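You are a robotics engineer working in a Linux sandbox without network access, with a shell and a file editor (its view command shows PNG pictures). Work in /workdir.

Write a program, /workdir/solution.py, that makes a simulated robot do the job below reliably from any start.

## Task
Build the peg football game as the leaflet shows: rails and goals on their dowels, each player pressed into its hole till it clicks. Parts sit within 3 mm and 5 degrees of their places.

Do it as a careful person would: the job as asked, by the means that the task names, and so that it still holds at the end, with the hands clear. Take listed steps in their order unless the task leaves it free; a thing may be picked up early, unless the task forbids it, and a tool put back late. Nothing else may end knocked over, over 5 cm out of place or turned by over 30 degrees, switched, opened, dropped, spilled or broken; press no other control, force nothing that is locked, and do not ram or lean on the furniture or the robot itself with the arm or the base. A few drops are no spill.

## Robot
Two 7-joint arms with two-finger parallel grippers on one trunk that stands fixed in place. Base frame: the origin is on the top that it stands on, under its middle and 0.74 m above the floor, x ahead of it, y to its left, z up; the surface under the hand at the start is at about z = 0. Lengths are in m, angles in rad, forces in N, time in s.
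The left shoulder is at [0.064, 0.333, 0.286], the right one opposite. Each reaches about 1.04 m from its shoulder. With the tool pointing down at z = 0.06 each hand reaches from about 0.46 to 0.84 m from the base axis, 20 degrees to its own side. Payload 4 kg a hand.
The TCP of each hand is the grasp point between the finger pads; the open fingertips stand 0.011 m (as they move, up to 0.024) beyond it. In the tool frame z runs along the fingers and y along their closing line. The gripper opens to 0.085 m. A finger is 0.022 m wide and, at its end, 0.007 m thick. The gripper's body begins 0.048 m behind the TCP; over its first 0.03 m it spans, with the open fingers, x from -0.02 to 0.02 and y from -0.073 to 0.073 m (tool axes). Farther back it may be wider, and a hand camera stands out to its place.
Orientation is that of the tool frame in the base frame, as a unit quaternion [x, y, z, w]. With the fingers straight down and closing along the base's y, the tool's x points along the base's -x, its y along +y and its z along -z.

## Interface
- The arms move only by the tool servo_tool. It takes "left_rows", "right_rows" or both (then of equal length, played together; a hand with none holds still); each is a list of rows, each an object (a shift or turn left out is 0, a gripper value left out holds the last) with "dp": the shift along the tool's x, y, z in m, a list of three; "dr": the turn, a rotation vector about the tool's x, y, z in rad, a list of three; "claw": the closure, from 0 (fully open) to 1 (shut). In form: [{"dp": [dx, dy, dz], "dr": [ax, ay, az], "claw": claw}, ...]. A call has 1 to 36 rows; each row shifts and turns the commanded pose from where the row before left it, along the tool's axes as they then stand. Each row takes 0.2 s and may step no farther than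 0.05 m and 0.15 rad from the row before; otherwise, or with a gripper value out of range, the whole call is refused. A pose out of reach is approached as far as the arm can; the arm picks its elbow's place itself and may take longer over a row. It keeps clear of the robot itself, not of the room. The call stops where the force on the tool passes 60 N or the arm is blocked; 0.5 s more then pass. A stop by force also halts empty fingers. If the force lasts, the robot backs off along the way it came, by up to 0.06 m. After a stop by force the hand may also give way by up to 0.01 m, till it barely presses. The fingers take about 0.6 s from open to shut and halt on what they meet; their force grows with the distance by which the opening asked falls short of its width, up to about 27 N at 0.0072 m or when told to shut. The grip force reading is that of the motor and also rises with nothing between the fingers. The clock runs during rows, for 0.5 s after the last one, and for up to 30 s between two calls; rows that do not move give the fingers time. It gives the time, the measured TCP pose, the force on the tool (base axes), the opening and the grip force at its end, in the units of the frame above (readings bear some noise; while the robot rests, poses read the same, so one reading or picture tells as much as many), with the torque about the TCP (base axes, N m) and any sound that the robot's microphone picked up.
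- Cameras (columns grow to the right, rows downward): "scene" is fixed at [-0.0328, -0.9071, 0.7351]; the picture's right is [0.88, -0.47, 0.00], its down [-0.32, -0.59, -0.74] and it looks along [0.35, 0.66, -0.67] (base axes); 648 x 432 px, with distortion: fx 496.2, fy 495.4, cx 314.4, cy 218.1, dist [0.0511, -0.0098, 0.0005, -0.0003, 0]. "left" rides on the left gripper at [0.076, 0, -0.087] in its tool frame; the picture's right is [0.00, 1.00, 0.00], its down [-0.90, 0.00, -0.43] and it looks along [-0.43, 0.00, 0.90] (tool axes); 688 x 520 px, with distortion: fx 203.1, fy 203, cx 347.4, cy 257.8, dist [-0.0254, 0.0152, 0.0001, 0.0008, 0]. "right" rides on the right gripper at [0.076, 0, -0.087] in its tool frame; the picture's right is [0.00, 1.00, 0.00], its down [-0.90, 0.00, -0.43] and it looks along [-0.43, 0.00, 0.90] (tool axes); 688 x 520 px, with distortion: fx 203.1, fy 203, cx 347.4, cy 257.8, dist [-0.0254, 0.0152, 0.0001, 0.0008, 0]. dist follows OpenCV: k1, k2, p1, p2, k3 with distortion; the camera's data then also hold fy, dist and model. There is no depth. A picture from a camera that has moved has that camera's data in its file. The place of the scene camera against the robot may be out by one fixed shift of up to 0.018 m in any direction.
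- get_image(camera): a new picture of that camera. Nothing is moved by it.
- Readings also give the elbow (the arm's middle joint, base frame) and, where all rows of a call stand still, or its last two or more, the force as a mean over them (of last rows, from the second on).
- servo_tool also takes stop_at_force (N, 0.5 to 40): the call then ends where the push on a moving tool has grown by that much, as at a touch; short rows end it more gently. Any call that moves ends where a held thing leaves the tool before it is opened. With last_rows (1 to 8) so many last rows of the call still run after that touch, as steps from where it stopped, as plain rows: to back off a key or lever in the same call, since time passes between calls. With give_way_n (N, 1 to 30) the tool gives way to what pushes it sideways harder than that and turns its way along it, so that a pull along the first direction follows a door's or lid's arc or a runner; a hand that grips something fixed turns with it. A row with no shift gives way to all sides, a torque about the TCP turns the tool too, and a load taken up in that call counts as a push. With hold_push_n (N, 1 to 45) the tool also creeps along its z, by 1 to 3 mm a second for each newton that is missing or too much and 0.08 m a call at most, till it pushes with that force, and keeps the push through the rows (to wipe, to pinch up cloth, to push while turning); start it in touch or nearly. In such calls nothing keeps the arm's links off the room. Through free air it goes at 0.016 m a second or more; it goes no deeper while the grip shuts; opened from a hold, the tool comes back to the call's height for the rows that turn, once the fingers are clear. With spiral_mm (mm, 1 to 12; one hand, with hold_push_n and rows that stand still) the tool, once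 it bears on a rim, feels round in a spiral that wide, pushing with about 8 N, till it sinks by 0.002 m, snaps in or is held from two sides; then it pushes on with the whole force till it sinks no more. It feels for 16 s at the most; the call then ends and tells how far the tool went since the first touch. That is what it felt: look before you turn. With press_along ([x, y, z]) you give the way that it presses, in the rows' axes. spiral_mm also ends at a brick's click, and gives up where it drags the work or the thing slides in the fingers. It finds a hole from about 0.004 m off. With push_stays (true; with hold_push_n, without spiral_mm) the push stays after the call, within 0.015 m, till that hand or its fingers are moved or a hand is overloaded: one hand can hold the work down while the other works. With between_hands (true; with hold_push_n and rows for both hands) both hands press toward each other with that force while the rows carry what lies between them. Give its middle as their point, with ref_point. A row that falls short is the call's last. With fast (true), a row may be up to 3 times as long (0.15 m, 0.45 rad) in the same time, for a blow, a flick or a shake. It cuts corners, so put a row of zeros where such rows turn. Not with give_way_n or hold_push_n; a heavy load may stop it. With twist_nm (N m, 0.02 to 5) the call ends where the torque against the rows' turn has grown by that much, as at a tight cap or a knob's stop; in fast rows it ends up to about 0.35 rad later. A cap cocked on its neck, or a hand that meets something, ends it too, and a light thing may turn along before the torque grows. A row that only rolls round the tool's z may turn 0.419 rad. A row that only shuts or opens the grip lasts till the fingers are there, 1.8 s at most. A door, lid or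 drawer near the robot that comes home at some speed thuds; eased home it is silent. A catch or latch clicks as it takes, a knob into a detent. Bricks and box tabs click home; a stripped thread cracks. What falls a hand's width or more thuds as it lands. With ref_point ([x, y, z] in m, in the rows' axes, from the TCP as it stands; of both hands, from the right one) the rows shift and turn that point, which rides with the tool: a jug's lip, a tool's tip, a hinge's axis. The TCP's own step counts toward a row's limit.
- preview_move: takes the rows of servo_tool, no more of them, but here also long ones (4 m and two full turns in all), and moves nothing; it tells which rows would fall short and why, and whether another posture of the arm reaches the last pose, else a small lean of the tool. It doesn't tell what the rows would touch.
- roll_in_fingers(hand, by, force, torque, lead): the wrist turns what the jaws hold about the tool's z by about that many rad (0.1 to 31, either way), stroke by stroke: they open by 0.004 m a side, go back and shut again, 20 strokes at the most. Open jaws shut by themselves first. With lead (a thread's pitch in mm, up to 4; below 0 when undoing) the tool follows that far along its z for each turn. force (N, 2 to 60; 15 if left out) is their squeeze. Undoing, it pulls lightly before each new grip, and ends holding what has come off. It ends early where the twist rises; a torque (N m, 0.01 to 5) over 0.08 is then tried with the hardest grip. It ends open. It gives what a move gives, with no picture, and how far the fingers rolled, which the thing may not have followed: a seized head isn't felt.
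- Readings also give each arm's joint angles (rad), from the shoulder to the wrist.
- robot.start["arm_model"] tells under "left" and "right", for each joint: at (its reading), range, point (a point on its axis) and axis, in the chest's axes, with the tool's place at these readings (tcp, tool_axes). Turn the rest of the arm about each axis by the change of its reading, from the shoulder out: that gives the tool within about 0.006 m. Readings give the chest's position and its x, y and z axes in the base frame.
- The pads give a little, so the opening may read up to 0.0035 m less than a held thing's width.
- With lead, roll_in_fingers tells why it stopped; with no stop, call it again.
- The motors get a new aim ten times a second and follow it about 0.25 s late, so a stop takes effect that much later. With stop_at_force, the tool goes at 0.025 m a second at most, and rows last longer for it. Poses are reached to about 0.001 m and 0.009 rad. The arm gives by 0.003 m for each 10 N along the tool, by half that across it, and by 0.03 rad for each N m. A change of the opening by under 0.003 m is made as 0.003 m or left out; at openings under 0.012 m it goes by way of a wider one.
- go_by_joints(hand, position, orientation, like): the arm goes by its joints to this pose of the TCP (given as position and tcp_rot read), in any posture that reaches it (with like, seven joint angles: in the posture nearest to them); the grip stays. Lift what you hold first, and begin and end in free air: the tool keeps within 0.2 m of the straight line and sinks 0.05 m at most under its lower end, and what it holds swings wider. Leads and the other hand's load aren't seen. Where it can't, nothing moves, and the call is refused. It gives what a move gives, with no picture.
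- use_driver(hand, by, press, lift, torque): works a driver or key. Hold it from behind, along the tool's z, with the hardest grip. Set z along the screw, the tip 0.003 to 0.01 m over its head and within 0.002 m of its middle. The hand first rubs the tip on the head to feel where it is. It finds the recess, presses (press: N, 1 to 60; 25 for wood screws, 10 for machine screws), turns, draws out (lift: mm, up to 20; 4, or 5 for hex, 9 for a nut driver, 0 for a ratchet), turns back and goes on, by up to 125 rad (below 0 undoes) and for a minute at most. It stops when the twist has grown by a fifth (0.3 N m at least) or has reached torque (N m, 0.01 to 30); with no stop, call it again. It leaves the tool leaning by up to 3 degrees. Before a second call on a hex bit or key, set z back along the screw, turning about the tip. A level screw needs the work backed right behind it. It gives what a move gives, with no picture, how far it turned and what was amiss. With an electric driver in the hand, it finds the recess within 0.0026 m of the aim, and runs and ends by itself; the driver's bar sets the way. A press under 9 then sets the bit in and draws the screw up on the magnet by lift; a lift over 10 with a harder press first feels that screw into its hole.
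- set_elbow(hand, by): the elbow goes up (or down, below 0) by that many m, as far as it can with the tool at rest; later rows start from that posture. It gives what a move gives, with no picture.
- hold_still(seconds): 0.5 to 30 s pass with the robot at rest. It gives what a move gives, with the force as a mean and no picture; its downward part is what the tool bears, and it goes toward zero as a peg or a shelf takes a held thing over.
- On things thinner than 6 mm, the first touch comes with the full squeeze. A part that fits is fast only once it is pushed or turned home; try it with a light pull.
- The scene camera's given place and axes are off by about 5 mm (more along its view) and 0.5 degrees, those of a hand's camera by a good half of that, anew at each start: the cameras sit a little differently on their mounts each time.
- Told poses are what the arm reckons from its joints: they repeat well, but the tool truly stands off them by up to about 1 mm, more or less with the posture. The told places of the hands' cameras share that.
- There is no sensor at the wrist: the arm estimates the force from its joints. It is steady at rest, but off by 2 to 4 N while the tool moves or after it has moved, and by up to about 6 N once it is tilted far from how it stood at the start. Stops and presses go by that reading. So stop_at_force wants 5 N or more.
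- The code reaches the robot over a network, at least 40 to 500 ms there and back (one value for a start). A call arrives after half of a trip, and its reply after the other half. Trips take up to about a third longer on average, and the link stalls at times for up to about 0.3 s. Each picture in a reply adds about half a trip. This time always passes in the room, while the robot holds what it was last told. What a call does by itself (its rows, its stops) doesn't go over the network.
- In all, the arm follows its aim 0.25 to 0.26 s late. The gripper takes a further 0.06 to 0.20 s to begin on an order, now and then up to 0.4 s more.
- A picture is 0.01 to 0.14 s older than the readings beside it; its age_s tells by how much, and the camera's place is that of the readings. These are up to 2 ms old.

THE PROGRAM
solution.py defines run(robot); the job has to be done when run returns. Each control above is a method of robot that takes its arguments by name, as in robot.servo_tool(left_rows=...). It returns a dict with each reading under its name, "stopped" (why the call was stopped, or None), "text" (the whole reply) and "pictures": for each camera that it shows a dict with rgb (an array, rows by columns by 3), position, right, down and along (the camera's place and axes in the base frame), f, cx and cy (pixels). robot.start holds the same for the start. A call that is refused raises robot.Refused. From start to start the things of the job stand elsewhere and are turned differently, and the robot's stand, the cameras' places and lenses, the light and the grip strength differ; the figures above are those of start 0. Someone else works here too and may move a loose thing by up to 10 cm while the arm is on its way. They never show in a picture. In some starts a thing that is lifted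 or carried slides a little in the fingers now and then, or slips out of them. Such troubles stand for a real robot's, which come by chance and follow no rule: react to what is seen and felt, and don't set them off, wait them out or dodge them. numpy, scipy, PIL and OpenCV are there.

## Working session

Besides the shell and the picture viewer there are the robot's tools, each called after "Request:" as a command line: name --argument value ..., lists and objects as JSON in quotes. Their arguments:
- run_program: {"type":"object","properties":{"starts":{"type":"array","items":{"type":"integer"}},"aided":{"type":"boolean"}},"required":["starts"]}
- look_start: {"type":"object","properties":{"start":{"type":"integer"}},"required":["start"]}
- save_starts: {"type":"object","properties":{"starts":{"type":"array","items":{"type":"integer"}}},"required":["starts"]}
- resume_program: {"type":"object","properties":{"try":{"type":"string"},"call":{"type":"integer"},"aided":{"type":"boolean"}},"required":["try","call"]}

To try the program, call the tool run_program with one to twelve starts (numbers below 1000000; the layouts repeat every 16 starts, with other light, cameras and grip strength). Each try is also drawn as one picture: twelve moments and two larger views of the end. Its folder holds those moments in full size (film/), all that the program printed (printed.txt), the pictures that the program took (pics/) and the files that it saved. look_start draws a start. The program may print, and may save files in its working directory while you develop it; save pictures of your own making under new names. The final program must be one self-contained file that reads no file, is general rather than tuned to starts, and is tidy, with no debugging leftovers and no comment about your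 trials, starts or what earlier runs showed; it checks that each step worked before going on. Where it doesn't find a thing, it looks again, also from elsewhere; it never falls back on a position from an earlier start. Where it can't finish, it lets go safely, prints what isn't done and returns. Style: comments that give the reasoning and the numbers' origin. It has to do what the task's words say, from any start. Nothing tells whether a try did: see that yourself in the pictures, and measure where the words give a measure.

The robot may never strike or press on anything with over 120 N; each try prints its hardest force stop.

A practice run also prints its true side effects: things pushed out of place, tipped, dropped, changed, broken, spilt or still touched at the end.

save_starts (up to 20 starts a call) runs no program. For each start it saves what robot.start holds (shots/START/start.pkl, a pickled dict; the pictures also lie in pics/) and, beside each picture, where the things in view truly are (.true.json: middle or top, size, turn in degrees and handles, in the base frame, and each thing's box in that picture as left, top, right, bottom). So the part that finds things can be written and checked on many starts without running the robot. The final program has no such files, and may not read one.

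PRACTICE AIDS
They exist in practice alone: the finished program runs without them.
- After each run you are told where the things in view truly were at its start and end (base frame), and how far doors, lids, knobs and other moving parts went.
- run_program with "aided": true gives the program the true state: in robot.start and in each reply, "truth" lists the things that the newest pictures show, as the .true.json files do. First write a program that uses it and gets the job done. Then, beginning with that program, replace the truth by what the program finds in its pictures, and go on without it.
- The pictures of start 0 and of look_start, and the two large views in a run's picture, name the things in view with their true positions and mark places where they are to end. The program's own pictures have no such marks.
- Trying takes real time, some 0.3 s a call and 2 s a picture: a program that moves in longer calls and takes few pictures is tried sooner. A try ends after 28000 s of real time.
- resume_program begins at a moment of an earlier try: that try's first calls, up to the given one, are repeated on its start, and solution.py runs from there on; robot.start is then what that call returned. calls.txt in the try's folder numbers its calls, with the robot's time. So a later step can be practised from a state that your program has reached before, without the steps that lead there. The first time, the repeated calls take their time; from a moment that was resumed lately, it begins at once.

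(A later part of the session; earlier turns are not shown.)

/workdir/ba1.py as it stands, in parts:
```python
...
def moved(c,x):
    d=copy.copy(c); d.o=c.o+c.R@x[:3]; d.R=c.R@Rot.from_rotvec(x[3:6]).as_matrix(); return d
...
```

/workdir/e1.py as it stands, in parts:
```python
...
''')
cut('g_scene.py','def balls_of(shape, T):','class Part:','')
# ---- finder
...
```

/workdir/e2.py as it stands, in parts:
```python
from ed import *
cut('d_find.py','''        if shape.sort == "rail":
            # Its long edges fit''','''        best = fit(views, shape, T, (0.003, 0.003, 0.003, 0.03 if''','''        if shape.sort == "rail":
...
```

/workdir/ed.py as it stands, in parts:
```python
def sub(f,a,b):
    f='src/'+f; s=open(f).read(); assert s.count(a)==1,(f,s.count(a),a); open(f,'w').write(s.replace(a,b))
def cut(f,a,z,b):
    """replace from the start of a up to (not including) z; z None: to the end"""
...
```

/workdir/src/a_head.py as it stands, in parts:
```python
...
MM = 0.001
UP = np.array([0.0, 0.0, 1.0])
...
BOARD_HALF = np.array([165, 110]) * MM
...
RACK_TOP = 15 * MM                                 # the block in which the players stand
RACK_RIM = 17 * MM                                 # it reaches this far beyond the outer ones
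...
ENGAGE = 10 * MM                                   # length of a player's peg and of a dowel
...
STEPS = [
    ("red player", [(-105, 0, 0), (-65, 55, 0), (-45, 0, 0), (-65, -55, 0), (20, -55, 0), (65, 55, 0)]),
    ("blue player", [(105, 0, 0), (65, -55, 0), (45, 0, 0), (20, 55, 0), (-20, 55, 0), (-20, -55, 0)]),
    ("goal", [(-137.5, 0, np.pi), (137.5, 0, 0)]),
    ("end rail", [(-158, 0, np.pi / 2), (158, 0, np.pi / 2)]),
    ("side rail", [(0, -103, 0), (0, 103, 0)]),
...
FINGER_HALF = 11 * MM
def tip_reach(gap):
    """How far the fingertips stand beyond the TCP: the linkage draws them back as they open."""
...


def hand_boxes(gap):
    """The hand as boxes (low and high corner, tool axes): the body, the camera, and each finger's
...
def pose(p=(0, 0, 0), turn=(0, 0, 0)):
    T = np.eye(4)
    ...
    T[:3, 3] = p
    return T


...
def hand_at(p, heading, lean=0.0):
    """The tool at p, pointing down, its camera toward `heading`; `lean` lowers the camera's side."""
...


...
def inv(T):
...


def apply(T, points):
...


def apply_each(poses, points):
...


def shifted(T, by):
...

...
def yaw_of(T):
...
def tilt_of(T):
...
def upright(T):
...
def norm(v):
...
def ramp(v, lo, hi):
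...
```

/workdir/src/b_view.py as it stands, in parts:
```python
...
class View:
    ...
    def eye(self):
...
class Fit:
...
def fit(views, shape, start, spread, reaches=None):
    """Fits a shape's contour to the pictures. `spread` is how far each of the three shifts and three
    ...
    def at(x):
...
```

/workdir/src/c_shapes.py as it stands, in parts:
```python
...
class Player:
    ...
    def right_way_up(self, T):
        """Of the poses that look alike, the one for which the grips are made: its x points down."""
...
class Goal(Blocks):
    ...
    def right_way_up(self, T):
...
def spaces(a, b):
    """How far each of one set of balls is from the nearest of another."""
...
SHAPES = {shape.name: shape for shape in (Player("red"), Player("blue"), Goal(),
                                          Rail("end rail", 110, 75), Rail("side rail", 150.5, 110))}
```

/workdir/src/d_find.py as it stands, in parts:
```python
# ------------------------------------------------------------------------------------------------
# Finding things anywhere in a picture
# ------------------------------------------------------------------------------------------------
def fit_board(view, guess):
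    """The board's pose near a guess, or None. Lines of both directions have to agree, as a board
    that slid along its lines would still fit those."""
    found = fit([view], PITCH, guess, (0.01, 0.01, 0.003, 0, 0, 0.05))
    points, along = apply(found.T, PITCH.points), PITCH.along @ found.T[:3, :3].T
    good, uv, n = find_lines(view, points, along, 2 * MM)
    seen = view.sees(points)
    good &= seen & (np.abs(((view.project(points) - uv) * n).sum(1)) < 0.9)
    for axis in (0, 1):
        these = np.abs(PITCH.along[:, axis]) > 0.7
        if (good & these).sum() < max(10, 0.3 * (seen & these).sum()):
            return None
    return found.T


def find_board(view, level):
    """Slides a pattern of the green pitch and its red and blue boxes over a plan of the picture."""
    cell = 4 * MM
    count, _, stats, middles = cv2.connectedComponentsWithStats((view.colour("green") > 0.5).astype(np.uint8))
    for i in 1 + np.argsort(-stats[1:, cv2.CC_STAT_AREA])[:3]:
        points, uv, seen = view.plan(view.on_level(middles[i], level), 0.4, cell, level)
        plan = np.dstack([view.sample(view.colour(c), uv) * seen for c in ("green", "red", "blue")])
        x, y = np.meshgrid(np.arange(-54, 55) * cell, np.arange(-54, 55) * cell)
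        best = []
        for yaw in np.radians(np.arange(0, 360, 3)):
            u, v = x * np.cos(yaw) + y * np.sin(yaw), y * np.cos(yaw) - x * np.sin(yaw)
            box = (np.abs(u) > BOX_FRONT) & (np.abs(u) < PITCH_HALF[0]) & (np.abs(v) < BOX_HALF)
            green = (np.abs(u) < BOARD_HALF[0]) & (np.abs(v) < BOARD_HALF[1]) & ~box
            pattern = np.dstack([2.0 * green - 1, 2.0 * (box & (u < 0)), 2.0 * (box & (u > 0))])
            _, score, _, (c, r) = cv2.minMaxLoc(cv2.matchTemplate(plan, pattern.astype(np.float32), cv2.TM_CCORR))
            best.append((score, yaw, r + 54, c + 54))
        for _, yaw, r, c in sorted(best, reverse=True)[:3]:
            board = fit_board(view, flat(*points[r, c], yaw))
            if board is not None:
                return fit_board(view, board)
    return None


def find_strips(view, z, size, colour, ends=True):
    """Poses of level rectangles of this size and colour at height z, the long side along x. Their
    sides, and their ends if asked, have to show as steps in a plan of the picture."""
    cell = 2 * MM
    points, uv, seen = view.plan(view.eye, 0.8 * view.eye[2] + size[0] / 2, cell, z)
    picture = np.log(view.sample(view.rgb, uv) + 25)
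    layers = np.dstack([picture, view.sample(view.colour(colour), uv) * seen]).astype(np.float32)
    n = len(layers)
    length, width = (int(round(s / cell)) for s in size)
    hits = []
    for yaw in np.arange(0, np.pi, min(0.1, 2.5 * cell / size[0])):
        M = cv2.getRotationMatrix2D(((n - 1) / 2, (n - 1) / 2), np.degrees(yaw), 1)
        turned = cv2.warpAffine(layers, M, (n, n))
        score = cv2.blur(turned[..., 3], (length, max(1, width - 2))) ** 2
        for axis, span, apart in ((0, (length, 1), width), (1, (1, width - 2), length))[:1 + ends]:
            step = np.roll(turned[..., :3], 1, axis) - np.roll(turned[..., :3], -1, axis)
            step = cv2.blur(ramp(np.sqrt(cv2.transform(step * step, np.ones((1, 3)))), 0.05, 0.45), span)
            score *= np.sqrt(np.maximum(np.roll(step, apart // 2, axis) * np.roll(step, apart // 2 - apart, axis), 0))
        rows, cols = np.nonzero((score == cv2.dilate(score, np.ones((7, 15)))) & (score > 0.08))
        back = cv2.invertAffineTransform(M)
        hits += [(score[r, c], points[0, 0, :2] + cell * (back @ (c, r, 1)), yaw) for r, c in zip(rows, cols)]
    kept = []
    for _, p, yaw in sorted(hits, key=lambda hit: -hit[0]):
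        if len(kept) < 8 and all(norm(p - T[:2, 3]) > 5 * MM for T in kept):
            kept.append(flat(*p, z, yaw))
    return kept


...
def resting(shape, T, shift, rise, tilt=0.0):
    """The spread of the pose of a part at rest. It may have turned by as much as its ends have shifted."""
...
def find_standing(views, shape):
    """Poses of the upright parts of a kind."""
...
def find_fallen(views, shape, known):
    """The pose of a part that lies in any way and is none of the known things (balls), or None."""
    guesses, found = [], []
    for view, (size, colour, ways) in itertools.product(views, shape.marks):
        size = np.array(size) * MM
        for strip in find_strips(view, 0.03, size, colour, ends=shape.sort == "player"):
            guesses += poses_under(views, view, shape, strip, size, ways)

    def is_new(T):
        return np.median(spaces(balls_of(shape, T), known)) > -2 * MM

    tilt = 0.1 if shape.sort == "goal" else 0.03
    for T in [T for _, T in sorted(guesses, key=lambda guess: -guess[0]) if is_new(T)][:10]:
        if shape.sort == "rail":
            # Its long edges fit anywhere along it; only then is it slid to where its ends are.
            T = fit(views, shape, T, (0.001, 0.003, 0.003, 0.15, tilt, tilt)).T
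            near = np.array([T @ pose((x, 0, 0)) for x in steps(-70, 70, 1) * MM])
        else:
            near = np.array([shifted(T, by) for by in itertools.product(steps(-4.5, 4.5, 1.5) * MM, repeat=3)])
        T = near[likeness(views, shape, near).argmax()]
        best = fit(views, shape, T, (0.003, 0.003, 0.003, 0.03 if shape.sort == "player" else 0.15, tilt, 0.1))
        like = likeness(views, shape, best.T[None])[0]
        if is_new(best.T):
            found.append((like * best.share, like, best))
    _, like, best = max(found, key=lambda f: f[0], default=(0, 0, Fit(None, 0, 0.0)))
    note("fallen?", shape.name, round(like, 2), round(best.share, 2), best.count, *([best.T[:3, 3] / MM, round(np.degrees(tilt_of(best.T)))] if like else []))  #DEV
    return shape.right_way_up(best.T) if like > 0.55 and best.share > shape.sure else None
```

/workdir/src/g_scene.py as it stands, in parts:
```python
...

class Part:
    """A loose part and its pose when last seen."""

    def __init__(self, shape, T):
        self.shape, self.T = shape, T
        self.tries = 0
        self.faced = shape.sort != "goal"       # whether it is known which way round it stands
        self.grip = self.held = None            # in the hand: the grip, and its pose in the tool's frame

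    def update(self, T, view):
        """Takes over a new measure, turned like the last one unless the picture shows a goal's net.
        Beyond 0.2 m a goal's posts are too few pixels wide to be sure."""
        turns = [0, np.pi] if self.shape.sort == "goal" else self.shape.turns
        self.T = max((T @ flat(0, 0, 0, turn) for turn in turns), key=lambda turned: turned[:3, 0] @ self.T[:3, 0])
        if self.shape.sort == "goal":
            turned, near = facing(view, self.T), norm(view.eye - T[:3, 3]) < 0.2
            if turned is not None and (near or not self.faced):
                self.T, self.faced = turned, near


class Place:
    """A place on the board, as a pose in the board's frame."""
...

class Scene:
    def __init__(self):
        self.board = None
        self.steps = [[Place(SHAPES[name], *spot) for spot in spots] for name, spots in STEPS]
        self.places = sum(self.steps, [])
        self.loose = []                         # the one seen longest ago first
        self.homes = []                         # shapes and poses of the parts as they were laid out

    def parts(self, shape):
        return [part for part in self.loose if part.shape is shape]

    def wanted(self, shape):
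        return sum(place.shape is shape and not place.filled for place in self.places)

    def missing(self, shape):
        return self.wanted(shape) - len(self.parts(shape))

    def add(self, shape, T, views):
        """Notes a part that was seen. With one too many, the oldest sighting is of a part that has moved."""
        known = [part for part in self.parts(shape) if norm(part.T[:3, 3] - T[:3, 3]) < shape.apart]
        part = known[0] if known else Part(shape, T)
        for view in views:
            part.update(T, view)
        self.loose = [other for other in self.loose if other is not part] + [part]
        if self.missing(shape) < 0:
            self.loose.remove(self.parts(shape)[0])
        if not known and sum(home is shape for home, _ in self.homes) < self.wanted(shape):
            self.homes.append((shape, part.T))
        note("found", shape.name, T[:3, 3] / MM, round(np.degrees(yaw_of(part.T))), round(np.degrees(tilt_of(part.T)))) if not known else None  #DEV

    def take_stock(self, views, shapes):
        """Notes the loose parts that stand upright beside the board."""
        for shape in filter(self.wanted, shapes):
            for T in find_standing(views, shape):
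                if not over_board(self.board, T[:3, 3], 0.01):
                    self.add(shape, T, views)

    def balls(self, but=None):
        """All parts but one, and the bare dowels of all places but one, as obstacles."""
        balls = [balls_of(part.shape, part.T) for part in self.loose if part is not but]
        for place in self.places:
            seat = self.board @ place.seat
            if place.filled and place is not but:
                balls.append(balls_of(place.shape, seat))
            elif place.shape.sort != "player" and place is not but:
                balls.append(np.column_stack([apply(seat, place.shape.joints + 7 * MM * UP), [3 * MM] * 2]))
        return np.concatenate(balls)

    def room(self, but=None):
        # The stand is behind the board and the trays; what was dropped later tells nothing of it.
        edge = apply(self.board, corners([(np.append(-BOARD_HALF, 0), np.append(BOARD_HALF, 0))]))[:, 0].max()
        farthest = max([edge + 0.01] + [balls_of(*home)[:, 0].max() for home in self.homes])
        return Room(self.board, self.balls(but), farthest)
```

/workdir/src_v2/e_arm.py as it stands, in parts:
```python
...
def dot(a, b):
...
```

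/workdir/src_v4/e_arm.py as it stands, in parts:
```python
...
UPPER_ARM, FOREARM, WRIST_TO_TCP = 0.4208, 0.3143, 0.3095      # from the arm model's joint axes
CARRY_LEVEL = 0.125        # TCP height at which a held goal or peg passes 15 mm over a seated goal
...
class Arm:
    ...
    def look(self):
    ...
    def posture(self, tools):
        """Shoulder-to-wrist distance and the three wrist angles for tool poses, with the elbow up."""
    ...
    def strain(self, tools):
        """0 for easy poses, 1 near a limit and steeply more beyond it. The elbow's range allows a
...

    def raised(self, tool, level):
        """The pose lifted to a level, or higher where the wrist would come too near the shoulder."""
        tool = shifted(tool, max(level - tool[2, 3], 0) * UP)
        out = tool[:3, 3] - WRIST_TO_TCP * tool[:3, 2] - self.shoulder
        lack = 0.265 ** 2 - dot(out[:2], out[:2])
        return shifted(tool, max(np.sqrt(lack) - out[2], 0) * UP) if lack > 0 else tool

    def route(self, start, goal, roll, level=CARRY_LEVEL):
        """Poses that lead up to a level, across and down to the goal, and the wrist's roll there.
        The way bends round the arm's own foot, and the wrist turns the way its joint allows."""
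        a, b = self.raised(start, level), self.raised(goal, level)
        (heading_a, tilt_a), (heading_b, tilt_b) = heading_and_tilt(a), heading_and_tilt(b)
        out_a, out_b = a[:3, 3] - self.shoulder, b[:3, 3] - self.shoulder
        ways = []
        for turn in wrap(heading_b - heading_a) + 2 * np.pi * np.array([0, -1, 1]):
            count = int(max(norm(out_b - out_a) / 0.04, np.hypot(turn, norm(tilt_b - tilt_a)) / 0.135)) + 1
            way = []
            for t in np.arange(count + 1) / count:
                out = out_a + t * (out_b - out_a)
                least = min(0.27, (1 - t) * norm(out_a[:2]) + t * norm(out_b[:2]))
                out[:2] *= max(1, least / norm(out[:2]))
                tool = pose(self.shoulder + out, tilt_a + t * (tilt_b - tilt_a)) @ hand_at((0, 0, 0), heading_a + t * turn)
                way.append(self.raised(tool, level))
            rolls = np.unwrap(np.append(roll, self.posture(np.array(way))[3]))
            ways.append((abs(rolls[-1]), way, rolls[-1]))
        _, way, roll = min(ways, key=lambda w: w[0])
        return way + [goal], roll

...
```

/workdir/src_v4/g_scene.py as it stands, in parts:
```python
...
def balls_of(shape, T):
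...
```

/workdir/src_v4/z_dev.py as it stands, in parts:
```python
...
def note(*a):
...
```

View /workdir/v/a.png

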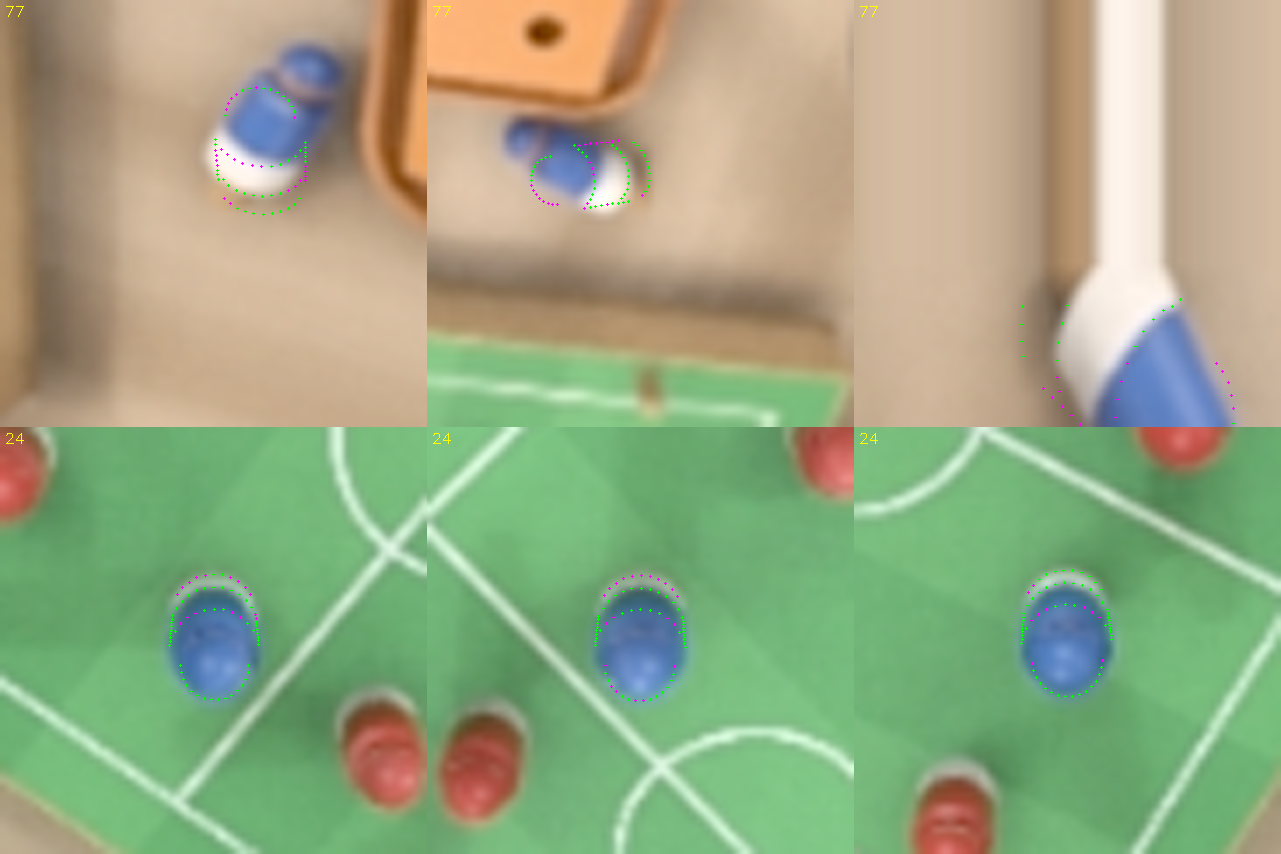

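```bash
cd /workdir && cat > e3.py <<'E'
from ed import *
sub('d_find.py','def find_strips(view, z, size, colour, ends=True):','def find_strips(view, z, size, colour, ends=True, count=8):')
sub('d_find.py','if len(kept) < 8 and','if len(kept) < count and')
sub('d_find.py','''find_strips(view, 0.03, size, colour, ends=shape.sort == "player"):''','''find_strips(view, 0.03, size, colour, ends=player, count=24 if player else 8):''')
sub('d_find.py','''    """The pose of a part that lies in any way and is none of the known things (balls), or None."""
    guesses, found = [], []
''','''    """The best fit of a part that lies in any way and is none of the known things (balls), or None."""
    guesses, found, player = [], [], shape.sort == "player"
''')
sub('d_find.py','''0.03 if shape.sort == "player" else 0.15, tilt, 0.1))''','''0.03 if player else 0.15, tilt, 0.1))''')
cut('d_find.py','''        if is_new(best.T):
''',None,'''        if like > 0.55 and is_new(best.T):
            found.append((like * best.share, best))
    return max(found, key=lambda f: f[0], default=(0, None))[1]
''')
# ---- arm
cut('e_arm.py','    def raised(self, tool, level):','    def route(','''    def raised(self, tools, level):
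        """Poses lifted to a level, or higher where the wrist would come too near the shoulder."""
        tools = np.array(tools)
        out = tools[..., :3, 3] - WRIST_TO_TCP * tools[..., :3, 2] - self.shoulder
        lack = 0.265 ** 2 - dot(out[..., :2], out[..., :2])
        clear = (lack > 0) * np.maximum(np.sqrt(np.abs(lack)) - out[..., 2], 0)
        tools[..., 2, 3] += np.maximum(level - tools[..., 2, 3], clear)
        return tools

''')
open('src/f_plan.py','w').write('''

# ------------------------------------------------------------------------------------------------
# Grips, and the room they need
# ------------------------------------------------------------------------------------------------
CAMERA_AHEAD = 76 * MM
BULK = np.array([[(0.02, -0.046, -0.125), (0.1, 0.046, -0.072)],           # the camera,
                 [(-0.038, -0.038, -0.142), (0.038, 0.038, -0.08)],        # the gripper's base,
                 [(-0.046, -0.046, -0.33), (0.046, 0.046, -0.142)]])       # the wrist
LEANS = np.radians([0, 8, 15, 22, 30, -10, -20, -30])      # an upright tool cannot work near its shoulder
IMPOSSIBLE = 30.0                                          # cost above which a pose is not used
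PADS_GIVE = 3.5 * MM                                       # the opening may read this much under a width


def corners(boxes):
    picks = np.array([(i, j, k) for i in (0, 1) for j in (0, 1) for k in (0, 1)])
    return np.concatenate([np.where(picks, hi, lo) for lo, hi in boxes])


def over_block(T, half, points):
    return np.all(np.abs(apply(inv(T), points)[..., :2]) < half, -1)


class Grip:
    """The tool's pose in a part's frame, for a part that lies with the z of the frame `lying` up.
    The pads' middle line goes through `middle`, and their lowest corner reaches `depth` below it.
    `opening` is the gap on the way in and out. Sizes are given in mm."""

    def __init__(self, middle, depth, width, opening, heading, lean, cost=0.0, lying=np.eye(4)):
        self.width, self.opening, self.cost = width * MM, opening * MM, cost
        along = (depth * MM - FINGER_HALF * abs(np.sin(lean))) / np.cos(lean)
        self.tool = (shifted(lying, np.array(middle) * MM) @ hand_at((0, 0, 0), heading, lean)
                     @ pose((0, 0, along - tip_reach(self.width))))
        self.up, self.seats = lying[:3, 2], upright(lying)
        self.kind = middle, width, self.seats

    def suits(self, T):
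        return T[..., 2, :3] @ self.up > 0.7


def seating_grips(shape):
    """Grips on an upright part. They leave 4 mm for slip before the fingers land on the board or a goal's tabs."""
    if shape.sort == "player":
        return [Grip((0, 0, 13), 9, 15, 30, 0, lean) for lean in LEANS]
    if shape.sort == "goal":
        return [Grip((0, 0, 30), 16, 64, opening, heading, lean, 0.3 * (heading == 0) + (80 - opening) / 8)
                for heading in (0, np.pi) for lean in LEANS for opening in (80, 72)]
    # A rail is best taken in its middle, but a seated goal bars the middle of an end rail. Off its
    # middle a rail droops unless the pads cover its whole height.
    return [Grip((x, 0, 13), depth, 14, opening, 0, lean, abs(x) / 60 + (9 - depth) / 4 + (28 - opening) / 8)
            for x in (0, -30, 30, -55, 55, -62, 62, -70, 70) for lean in LEANS for opening in (28, 20)
            for depth in ((9, 3) if abs(x) <= 30 else (9,))]


def rescue_grips(shape):
    """Grips on a fallen part; they end 2 to 3 mm above the ground. To stand a player or a goal up, the
    tool takes it leaning toward its top, and leans the other way by the rest of the quarter turn."""
    plain = [(heading, lean) for heading in (0, np.pi) for lean in np.radians([0, 20, -20])]
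    tipping = [way for lean in np.radians([27, 35, 45, 55, 63]) for way in ((0, lean), (np.pi, -lean))]
    on_back = pose(turn=(0, -np.pi / 2, 0))
    if shape.sort == "player":
        # By its body; else, where that lies against something, by its head, its peg or both ends.
        return ([Grip((0, 0, z), 5.2, 15, opening, *way, abs(z - 10) / 5 + (28 - opening) / 6, on_back)
                 for z in (10, 4, 16) for opening in (28, 21) for way in tipping + plain]
                + [Grip((0, 0, z), 5.2, width, width + 8, *way, 4, on_back)
                   for z, width in ((33, 11.2), (-12, 8)) for way in plain]
                + [Grip((0, y, 11.5), 5.2, 42.9, 52, heading + np.pi / 2, lean, 2 + abs(y) / 5, on_back)
                   for y in (0, -5, 5) for heading, lean in plain])
    if shape.sort == "goal":
        return [Grip((0, 0, 26), 8, 64, opening, *way, (80 - opening) / 8, flat(0, 0, 0, side) @ on_back)
                for side in (0, np.pi) for opening in (80, 72) for way in tipping]
    return [Grip((x, 0, 10), depth, 20, opening, *way, abs(x) / 40 + (4 - depth) / 2 + (34 - opening) / 8,
                 pose(turn=(-np.pi / 2, 0, 0)))
            for x in (0, -30, 30, -60, 60) for depth in (4, 0) for opening in (34, 26) for way in plain]


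GRIPS = {shape: seating_grips(shape) + rescue_grips(shape) for shape in SHAPES.values()}


class Room:
    """What the hand has to keep clear of: the table, the blocks on it (the pose of each top and its
    half sizes), the parts (as balls), the mast at the origin, and the leaflet's stand, which leans
    back by 30 degrees from just behind the farthest part."""

    def __init__(self, blocks, balls, farthest):
        self.blocks, self.balls, self.farthest = blocks, balls, farthest

    def ground(self, points, margin):
        return np.max([T[2, 3] * over_block(T, half + margin, points) for T, half in self.blocks], 0)

    def crowding(self, tools, gap):
        """0 for poses with 6 mm to spare all round, 2 at 2 mm, and steeply more when nearer."""
        boxes = np.concatenate([hand_boxes(gap), BULK])
        outline = apply_each(tools, corners(boxes))
        beyond = (outline[..., 0] - np.tan(np.pi / 6) * outline[..., 2]).max(1) - self.farthest
        cost = 3 * ramp(beyond, -0.03, 0.0) ** 2 + 300 * np.maximum(beyond, 0)
        cost += 3 * np.maximum(1 - (norm(outline[..., :2]).min(1) - 0.04) / 0.03, 0) ** 2
        height = (outline[..., 2] - self.ground(outline, 1.5 * MM)).min(1)
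        cost += 2 * np.maximum(1 - height / (2 * MM), 0) ** 4
        local = (self.balls[:, :3] - tools[:, None, :3, 3]) @ tools[:, :3, :3]
        i, j = np.nonzero((np.abs(local[..., :2]) < (0.12, 0.11)).all(-1) & (local[..., 2] < 0.04))
        outside = np.maximum(boxes[:, 0] - local[i, j, None], local[i, j, None] - boxes[:, 1])
        spare = np.ones(len(tools))
        np.minimum.at(spare, i, (norm(np.maximum(outside, 0)) + np.minimum(outside.max(-1), 0)).min(1) - self.balls[j, 3])
        return cost + 2 * np.maximum((6 * MM - spare) / (4 * MM), 0) ** 4


def pose_costs(arm, room, tools, gap):
    """Cost of working at each pose, coming straight down to it from the carrying level."""
    tools = np.array(tools)
    cost = np.maximum(arm.strain(tools), arm.strain(arm.raised(tools, CARRY_LEVEL)))
    cost += 0.04 * arm.posture(tools)[3] ** 2 + 2 * np.arccos(np.clip(-tools[:, 2, 2], -1, 1)) ** 2
    in_reach = cost < IMPOSSIBLE
    if in_reach.any():
        cost[in_reach] += np.maximum(*(room.crowding(pose(z * UP) @ tools[in_reach], gap) for z in (0, 0.015)))
    return np.where(cost < IMPOSSIBLE, cost, np.inf)


def best_turns(arm, grip, room, shape, poses, taking=False):
    """For each pose of a part, the easiest for a grip of the turns that leave it the same: the costs
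    and the turned poses. An upright part can be set down with any grip; else the grip has to suit."""
    turned = np.array(poses)[:, None] @ np.array([flat(0, 0, 0, turn) for turn in shape.turns])
    upward = turned[..., 2, :3] @ grip.up
    valid = (upward > upward.max(1, keepdims=True) - 0.02) & (grip.suits(turned) | upright(turned) & (not taking))
    costs = np.full(valid.shape, np.inf)
    costs[valid] = pose_costs(arm, room, turned[valid] @ grip.tool, grip.opening)
    return costs.min(1), turned[np.arange(len(turned)), costs.argmin(1)]
''')
# ---- scene
cut('g_scene.py','class Part:','    def update(','''class Part:
    """A loose part and its pose when last seen. A stray one is not where and as it was laid out."""

    def __init__(self, shape, T):
        self.shape, self.T = shape, T
        self.stray = False
        self.faced = shape.sort != "goal"       # whether it is known which way round it stands
        self.grip = self.held = None            # in the hand: the grip, and its pose in the tool's frame

    @property
    def middle(self):
        return apply(self.T, self.shape.height / 2 * UP)

    @property
    def balls(self):
        return balls_of(self.shape, self.T)

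''')
cut('g_scene.py','class Scene:',None,'''class Scene:
    def __init__(self):
        self.board = None
        self.steps = [[Place(SHAPES[name], *spot) for spot in spots] for name, spots in STEPS]
        self.places = sum(self.steps, [])
        self.loose = []                         # the one seen longest ago first
        self.homes = []                         # shapes and poses of the parts as they were laid out
        self.tried = []                         # where parts were reached for, and with what grip

    def parts(self, shape):
        return [part for part in self.loose if part.shape is shape]

    def wanted(self, shape):
        return sum(place.shape is shape and not place.filled for place in self.places)

    def missing(self, shape):
        return self.wanted(shape) - len(self.parts(shape))

    def tries(self, part, grip=None):
        """How often a part was reached for where it lies now; with a grip, how often with its kind."""
        return sum(norm(middle - part.middle) < 0.01 and (grip is None or kind == grip.kind) for middle, kind in self.tried)

    def add(self, shape, T, views):
        """Notes a part that was seen. With one too many, the oldest sighting is of a part that has moved."""
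        known = [part for part in self.parts(shape) if norm(part.T[:3, 3] - T[:3, 3]) < shape.apart]
        part = known[0] if known else Part(shape, T)
        for view in views:
            part.update(T, view)
        self.loose = [other for other in self.loose if other is not part] + [part]
        if self.missing(shape) < 0:
            self.loose.remove(self.parts(shape)[0])
        if not known and sum(home is shape for home, _ in self.homes) < self.wanted(shape):
            self.homes.append((shape, part.T))
        note("found", shape.name, T[:3, 3] / MM, round(np.degrees(yaw_of(part.T))), round(np.degrees(tilt_of(part.T)))) if not known else None  #DEV

    def take_stock(self, views, shapes):
        """Notes the loose parts that stand upright beside the board."""
        for shape in filter(self.wanted, shapes):
            for T in find_standing(views, shape):
                clear = all(spaces(balls_of(shape, T), part.balls).min() > -2 * MM for part in self.loose if part.stray)
                if clear and not over_block(self.board, BOARD_HALF + 0.01, T[:3, 3]):
                    self.add(shape, T, views)

    def note_strays(self, views, shapes):
        """Notes the parts that lie in any way, and forgets those that they have knocked aside. The
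        longest are looked for first, as a short rail would fit on them too. Returns the spots where
        something seems to lie that wants a closer look."""
        for part in [part for part in self.loose if part.shape in shapes]:
            fits = [fit([view], part.shape, part.T, resting(part.shape, part.T, MM, MM), (2.5, 1.5)) for view in views
                    if norm(view.eye[:2] - part.middle[:2]) < 0.2]
            shares = [best.share for best in fits if best.count > 30]
            if len(shares) > 1 and max(shares) < 0.6:
                note("forgot", part.shape.name, part.T[:3, 3] / MM, np.round(shares, 2))  #DEV
                self.loose.remove(part)
        hints = []
        for shape in sorted(shapes, key=lambda shape: -shape.lever):
            for _ in range(self.missing(shape)):
                best = find_fallen(views, shape, self.balls())
                note("fallen?", shape.name, *([round(best.share, 2), best.count, best.T[:3, 3] / MM, round(np.degrees(yaw_of(best.T))), round(np.degrees(tilt_of(best.T)))] if best else []))  #DEV
                if best is None or best.share < shape.sure:
                    hints += [best.T[:3, 3]] if best else []
                    break
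                part = Part(shape, shape.right_way_up(best.T))
                # Overviews tell a height to 2 mm; it cannot lie lower than on the ground.
                sunk = self.room().ground(part.balls[:, :3], -3 * MM) + part.balls[:, 3] - part.balls[:, 2]
                part.T, part.stray = shifted(part.T, np.clip(sunk.max(), 0, 3 * MM) * UP), True
                for view in views:
                    part.update(part.T, view)
                self.loose.append(part)
        return hints

    def balls(self, *but):
        """The parts, and the bare dowels of the places, as obstacles; but not those that are named."""
        balls = [part.balls for part in self.loose if part not in but]
        for place in self.places:
            seat = self.board @ place.seat
            if place.filled and place not in but:
                balls.append(balls_of(place.shape, seat))
            elif place.shape.sort != "player" and place not in but:
                balls.append(np.column_stack([apply(seat, place.shape.joints + 7 * MM * UP), [3 * MM] * 2]))
        return np.concatenate(balls)

    def rack(self):
        """The pose of the rack's top and its half sizes, from where the players stood; if all were seen."""
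        spots = [T[:2, 3] / MM for shape, T in self.homes if shape.sort == "player"]
        if len(spots) < sum(place.shape.sort == "player" for place in self.places):
            return []
        middle, size, degrees = cv2.minAreaRect(np.float32(spots))
        return [(flat(*np.array(middle) * MM, RACK_TOP, np.radians(degrees)), np.array(size) * MM / 2 + RACK_RIM)]

    def room(self, *but):
        # The stand is behind the board and the trays; what was dropped later tells nothing of it.
        edge = apply(self.board, corners([(np.append(-BOARD_HALF, 0), np.append(BOARD_HALF, 0))]))[:, 0].max()
        farthest = max([edge + 0.01] + [balls_of(*home)[:, 0].max() for home in self.homes])
        return Room([(self.board, BOARD_HALF)] + self.rack(), self.balls(*but), farthest)

    def stops(self, part):
        """Free and level poses in which to set a part down for a while. A player stands on its peg
        or lies, on the bare spots of the pitch; the others stand on the emptied rack or where one was laid out."""
        shape, headings = part.shape, np.radians(np.arange(0, 360, 30))
        if shape.sort == "player":
            spots = [self.board @ flat(x * MM, side * y * MM, 0) for x, y in ((-125, 70), (0, 86), (125, 70)) for side in (-1, 1)]
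            lying = pose((0.011, 0, shape.radius), (0, -np.pi / 2, 0)) @ flat(0, 0, 0, np.pi)
            stops = [spot @ T for spot in spots for T in [pose(ENGAGE * UP)] + [flat(0, 0, 0, h) @ lying for h in headings]]
        else:
            stops = [top @ flat(x, y, 0, heading) for top, _ in self.rack() for heading in headings
                     for x, y in ((0, 0), (0.025, 0.025), (-0.025, -0.025))]
            stops += [T for home, T in self.homes if home is shape]
            stops = [T for T in stops if not over_block(self.board, BOARD_HALF + 0.02, balls_of(shape, T)[:, :3]).any()]
        others = self.balls(part)
        return [T for T in stops if spaces(balls_of(shape, T), others).min() > 12 * MM]


# ------------------------------------------------------------------------------------------------
# Ways for a part: to its place, or first to where it can be taken with another grip
# ------------------------------------------------------------------------------------------------
DETOUR = 4.0                                    # cost of one more grip


class Way:
    """The pose to which a held part goes next, and the cost from there to the end. It is either put
    in a `place`, or set down, or taken over by a `taker`: the other hand, its grip and its way."""

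    def __init__(self, cost, T, place=None, taker=None):
        self.cost, self.T, self.place, self.taker = cost, T, place, taker


def straight_ways(scene, arms, place):
    """For each hand and grip that can put a part in a place, the way there."""
    room, ways = scene.room(place, *[part for part in scene.parts(place.shape) if part.stray]), {}
    for arm, grip in itertools.product(arms, GRIPS[place.shape]):
        if grip.seats:
            (cost,), (seat,) = best_turns(arm, grip, room, place.shape, [scene.board @ place.seat])
            ways[arm, grip] = Way(cost, seat, place)
    return ways


def ways_by_stops(scene, arms, part, ways=None):
    """These ways and those that lead to them by one or two stops; without any, just the ways to an upright stop."""
    stops, room = scene.stops(part), scene.room(part)
    if not stops:
        return {}
    table = {hold: best_turns(*hold, room, part.shape, stops) for hold in itertools.product(arms, GRIPS[part.shape])}
    if ways is None:
        return {hold: Way(costs[i], turned[i]) for hold, (costs, turned) in table.items()
                for i in [np.argmin(np.where(upright(turned), costs, np.inf))] if upright(turned[i])}
    ways = dict(ways)
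    for _ in range(2):
        onward = np.min([np.where(grip.suits(turned), costs + grip.cost + ways[arm, grip].cost, np.inf)
                         for (arm, grip), (costs, turned) in table.items() if (arm, grip) in ways], 0)
        for hold, (costs, turned) in table.items():
            totals = costs + onward + DETOUR
            if hold not in ways or totals.min() < ways[hold].cost:
                ways[hold] = Way(totals.min(), turned[totals.argmin()])
    return ways


def ways_by_hand_over(arms, shape, ways):
    """For a rail on its side, which one hand alone cannot turn up: it is held between the shoulders,
    rolled by 45 degrees, so that the other hand comes in from the other side by as much. The hands
    are 44 mm thick; they keep 55 mm apart, with their cameras turned away from each other."""
    found = {}
    for giver, taker in (arms, arms[::-1]):
        meeting = flat(0.36, 0, 0.17, 0 if giver.shoulder[1] > 0 else np.pi) @ pose(turn=(np.pi / 4, 0, 0))
        offers = [(way.cost + grip.cost + taker.strain(meeting @ turn @ grip.tool), turn @ grip.tool, grip, way)
                  for (arm, grip), way in ways.items() if arm is taker and grip.seats and way.cost < np.inf
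                  for turn in (flat(0, 0, 0, turn) for turn in shape.turns)]
        for grip in GRIPS[shape]:
            fitting = [(cost, other, way, tool @ inv(other.tool)) for cost, tool, other, way in offers
                       for apart in [tool[0, 3] - grip.tool[0, 3]]
                       if abs(apart) > 54 * MM and apart * tool[0, 0] > 0 > apart * grip.tool[0, 0]
                       and apart * tool[0, 2] < 1e-6 and apart * grip.tool[0, 2] > -1e-6]
            if fitting and not grip.seats:
                cost, other, way, turn = min(fitting, key=lambda offer: offer[0])
                cost += giver.strain(meeting @ grip.tool) + DETOUR
                found[giver, grip] = Way(cost, meeting, taker=(taker, other, turn, way))
    return found
''')
E
python3 e3.py; grep -n "over_board\|space_between\|best_turn(\|grips_for\|part.tries" src/*
```

```text
src/h_job.py:113:            spots = [spot for spot in spots if not over_board(self.scene.board, spot, 0.01)]
src/h_job.py:149:            for grip in grips_for(place.shape):
src/h_job.py:150:                put_cost, seat = best_turn(arm, room, place.shape, scene.board @ place.seat, grip)
src/h_job.py:152:                    take_cost, T = best_turn(arm, rooms[part], part.shape, part.T, grip)
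src/h_job.py:153:                    cost = grip.cost + put_cost + take_cost + 0.7 * (arm is not self.arm) + part.tries
src/h_job.py:196:                elif best.share < 0.35 and best.count > 30 and part.tries == 1:
src/h_job.py:245:            if not self.in_hand(arm.look()) and part.tries < 4:
src/h_job.py:430:            part.tries += 1
```

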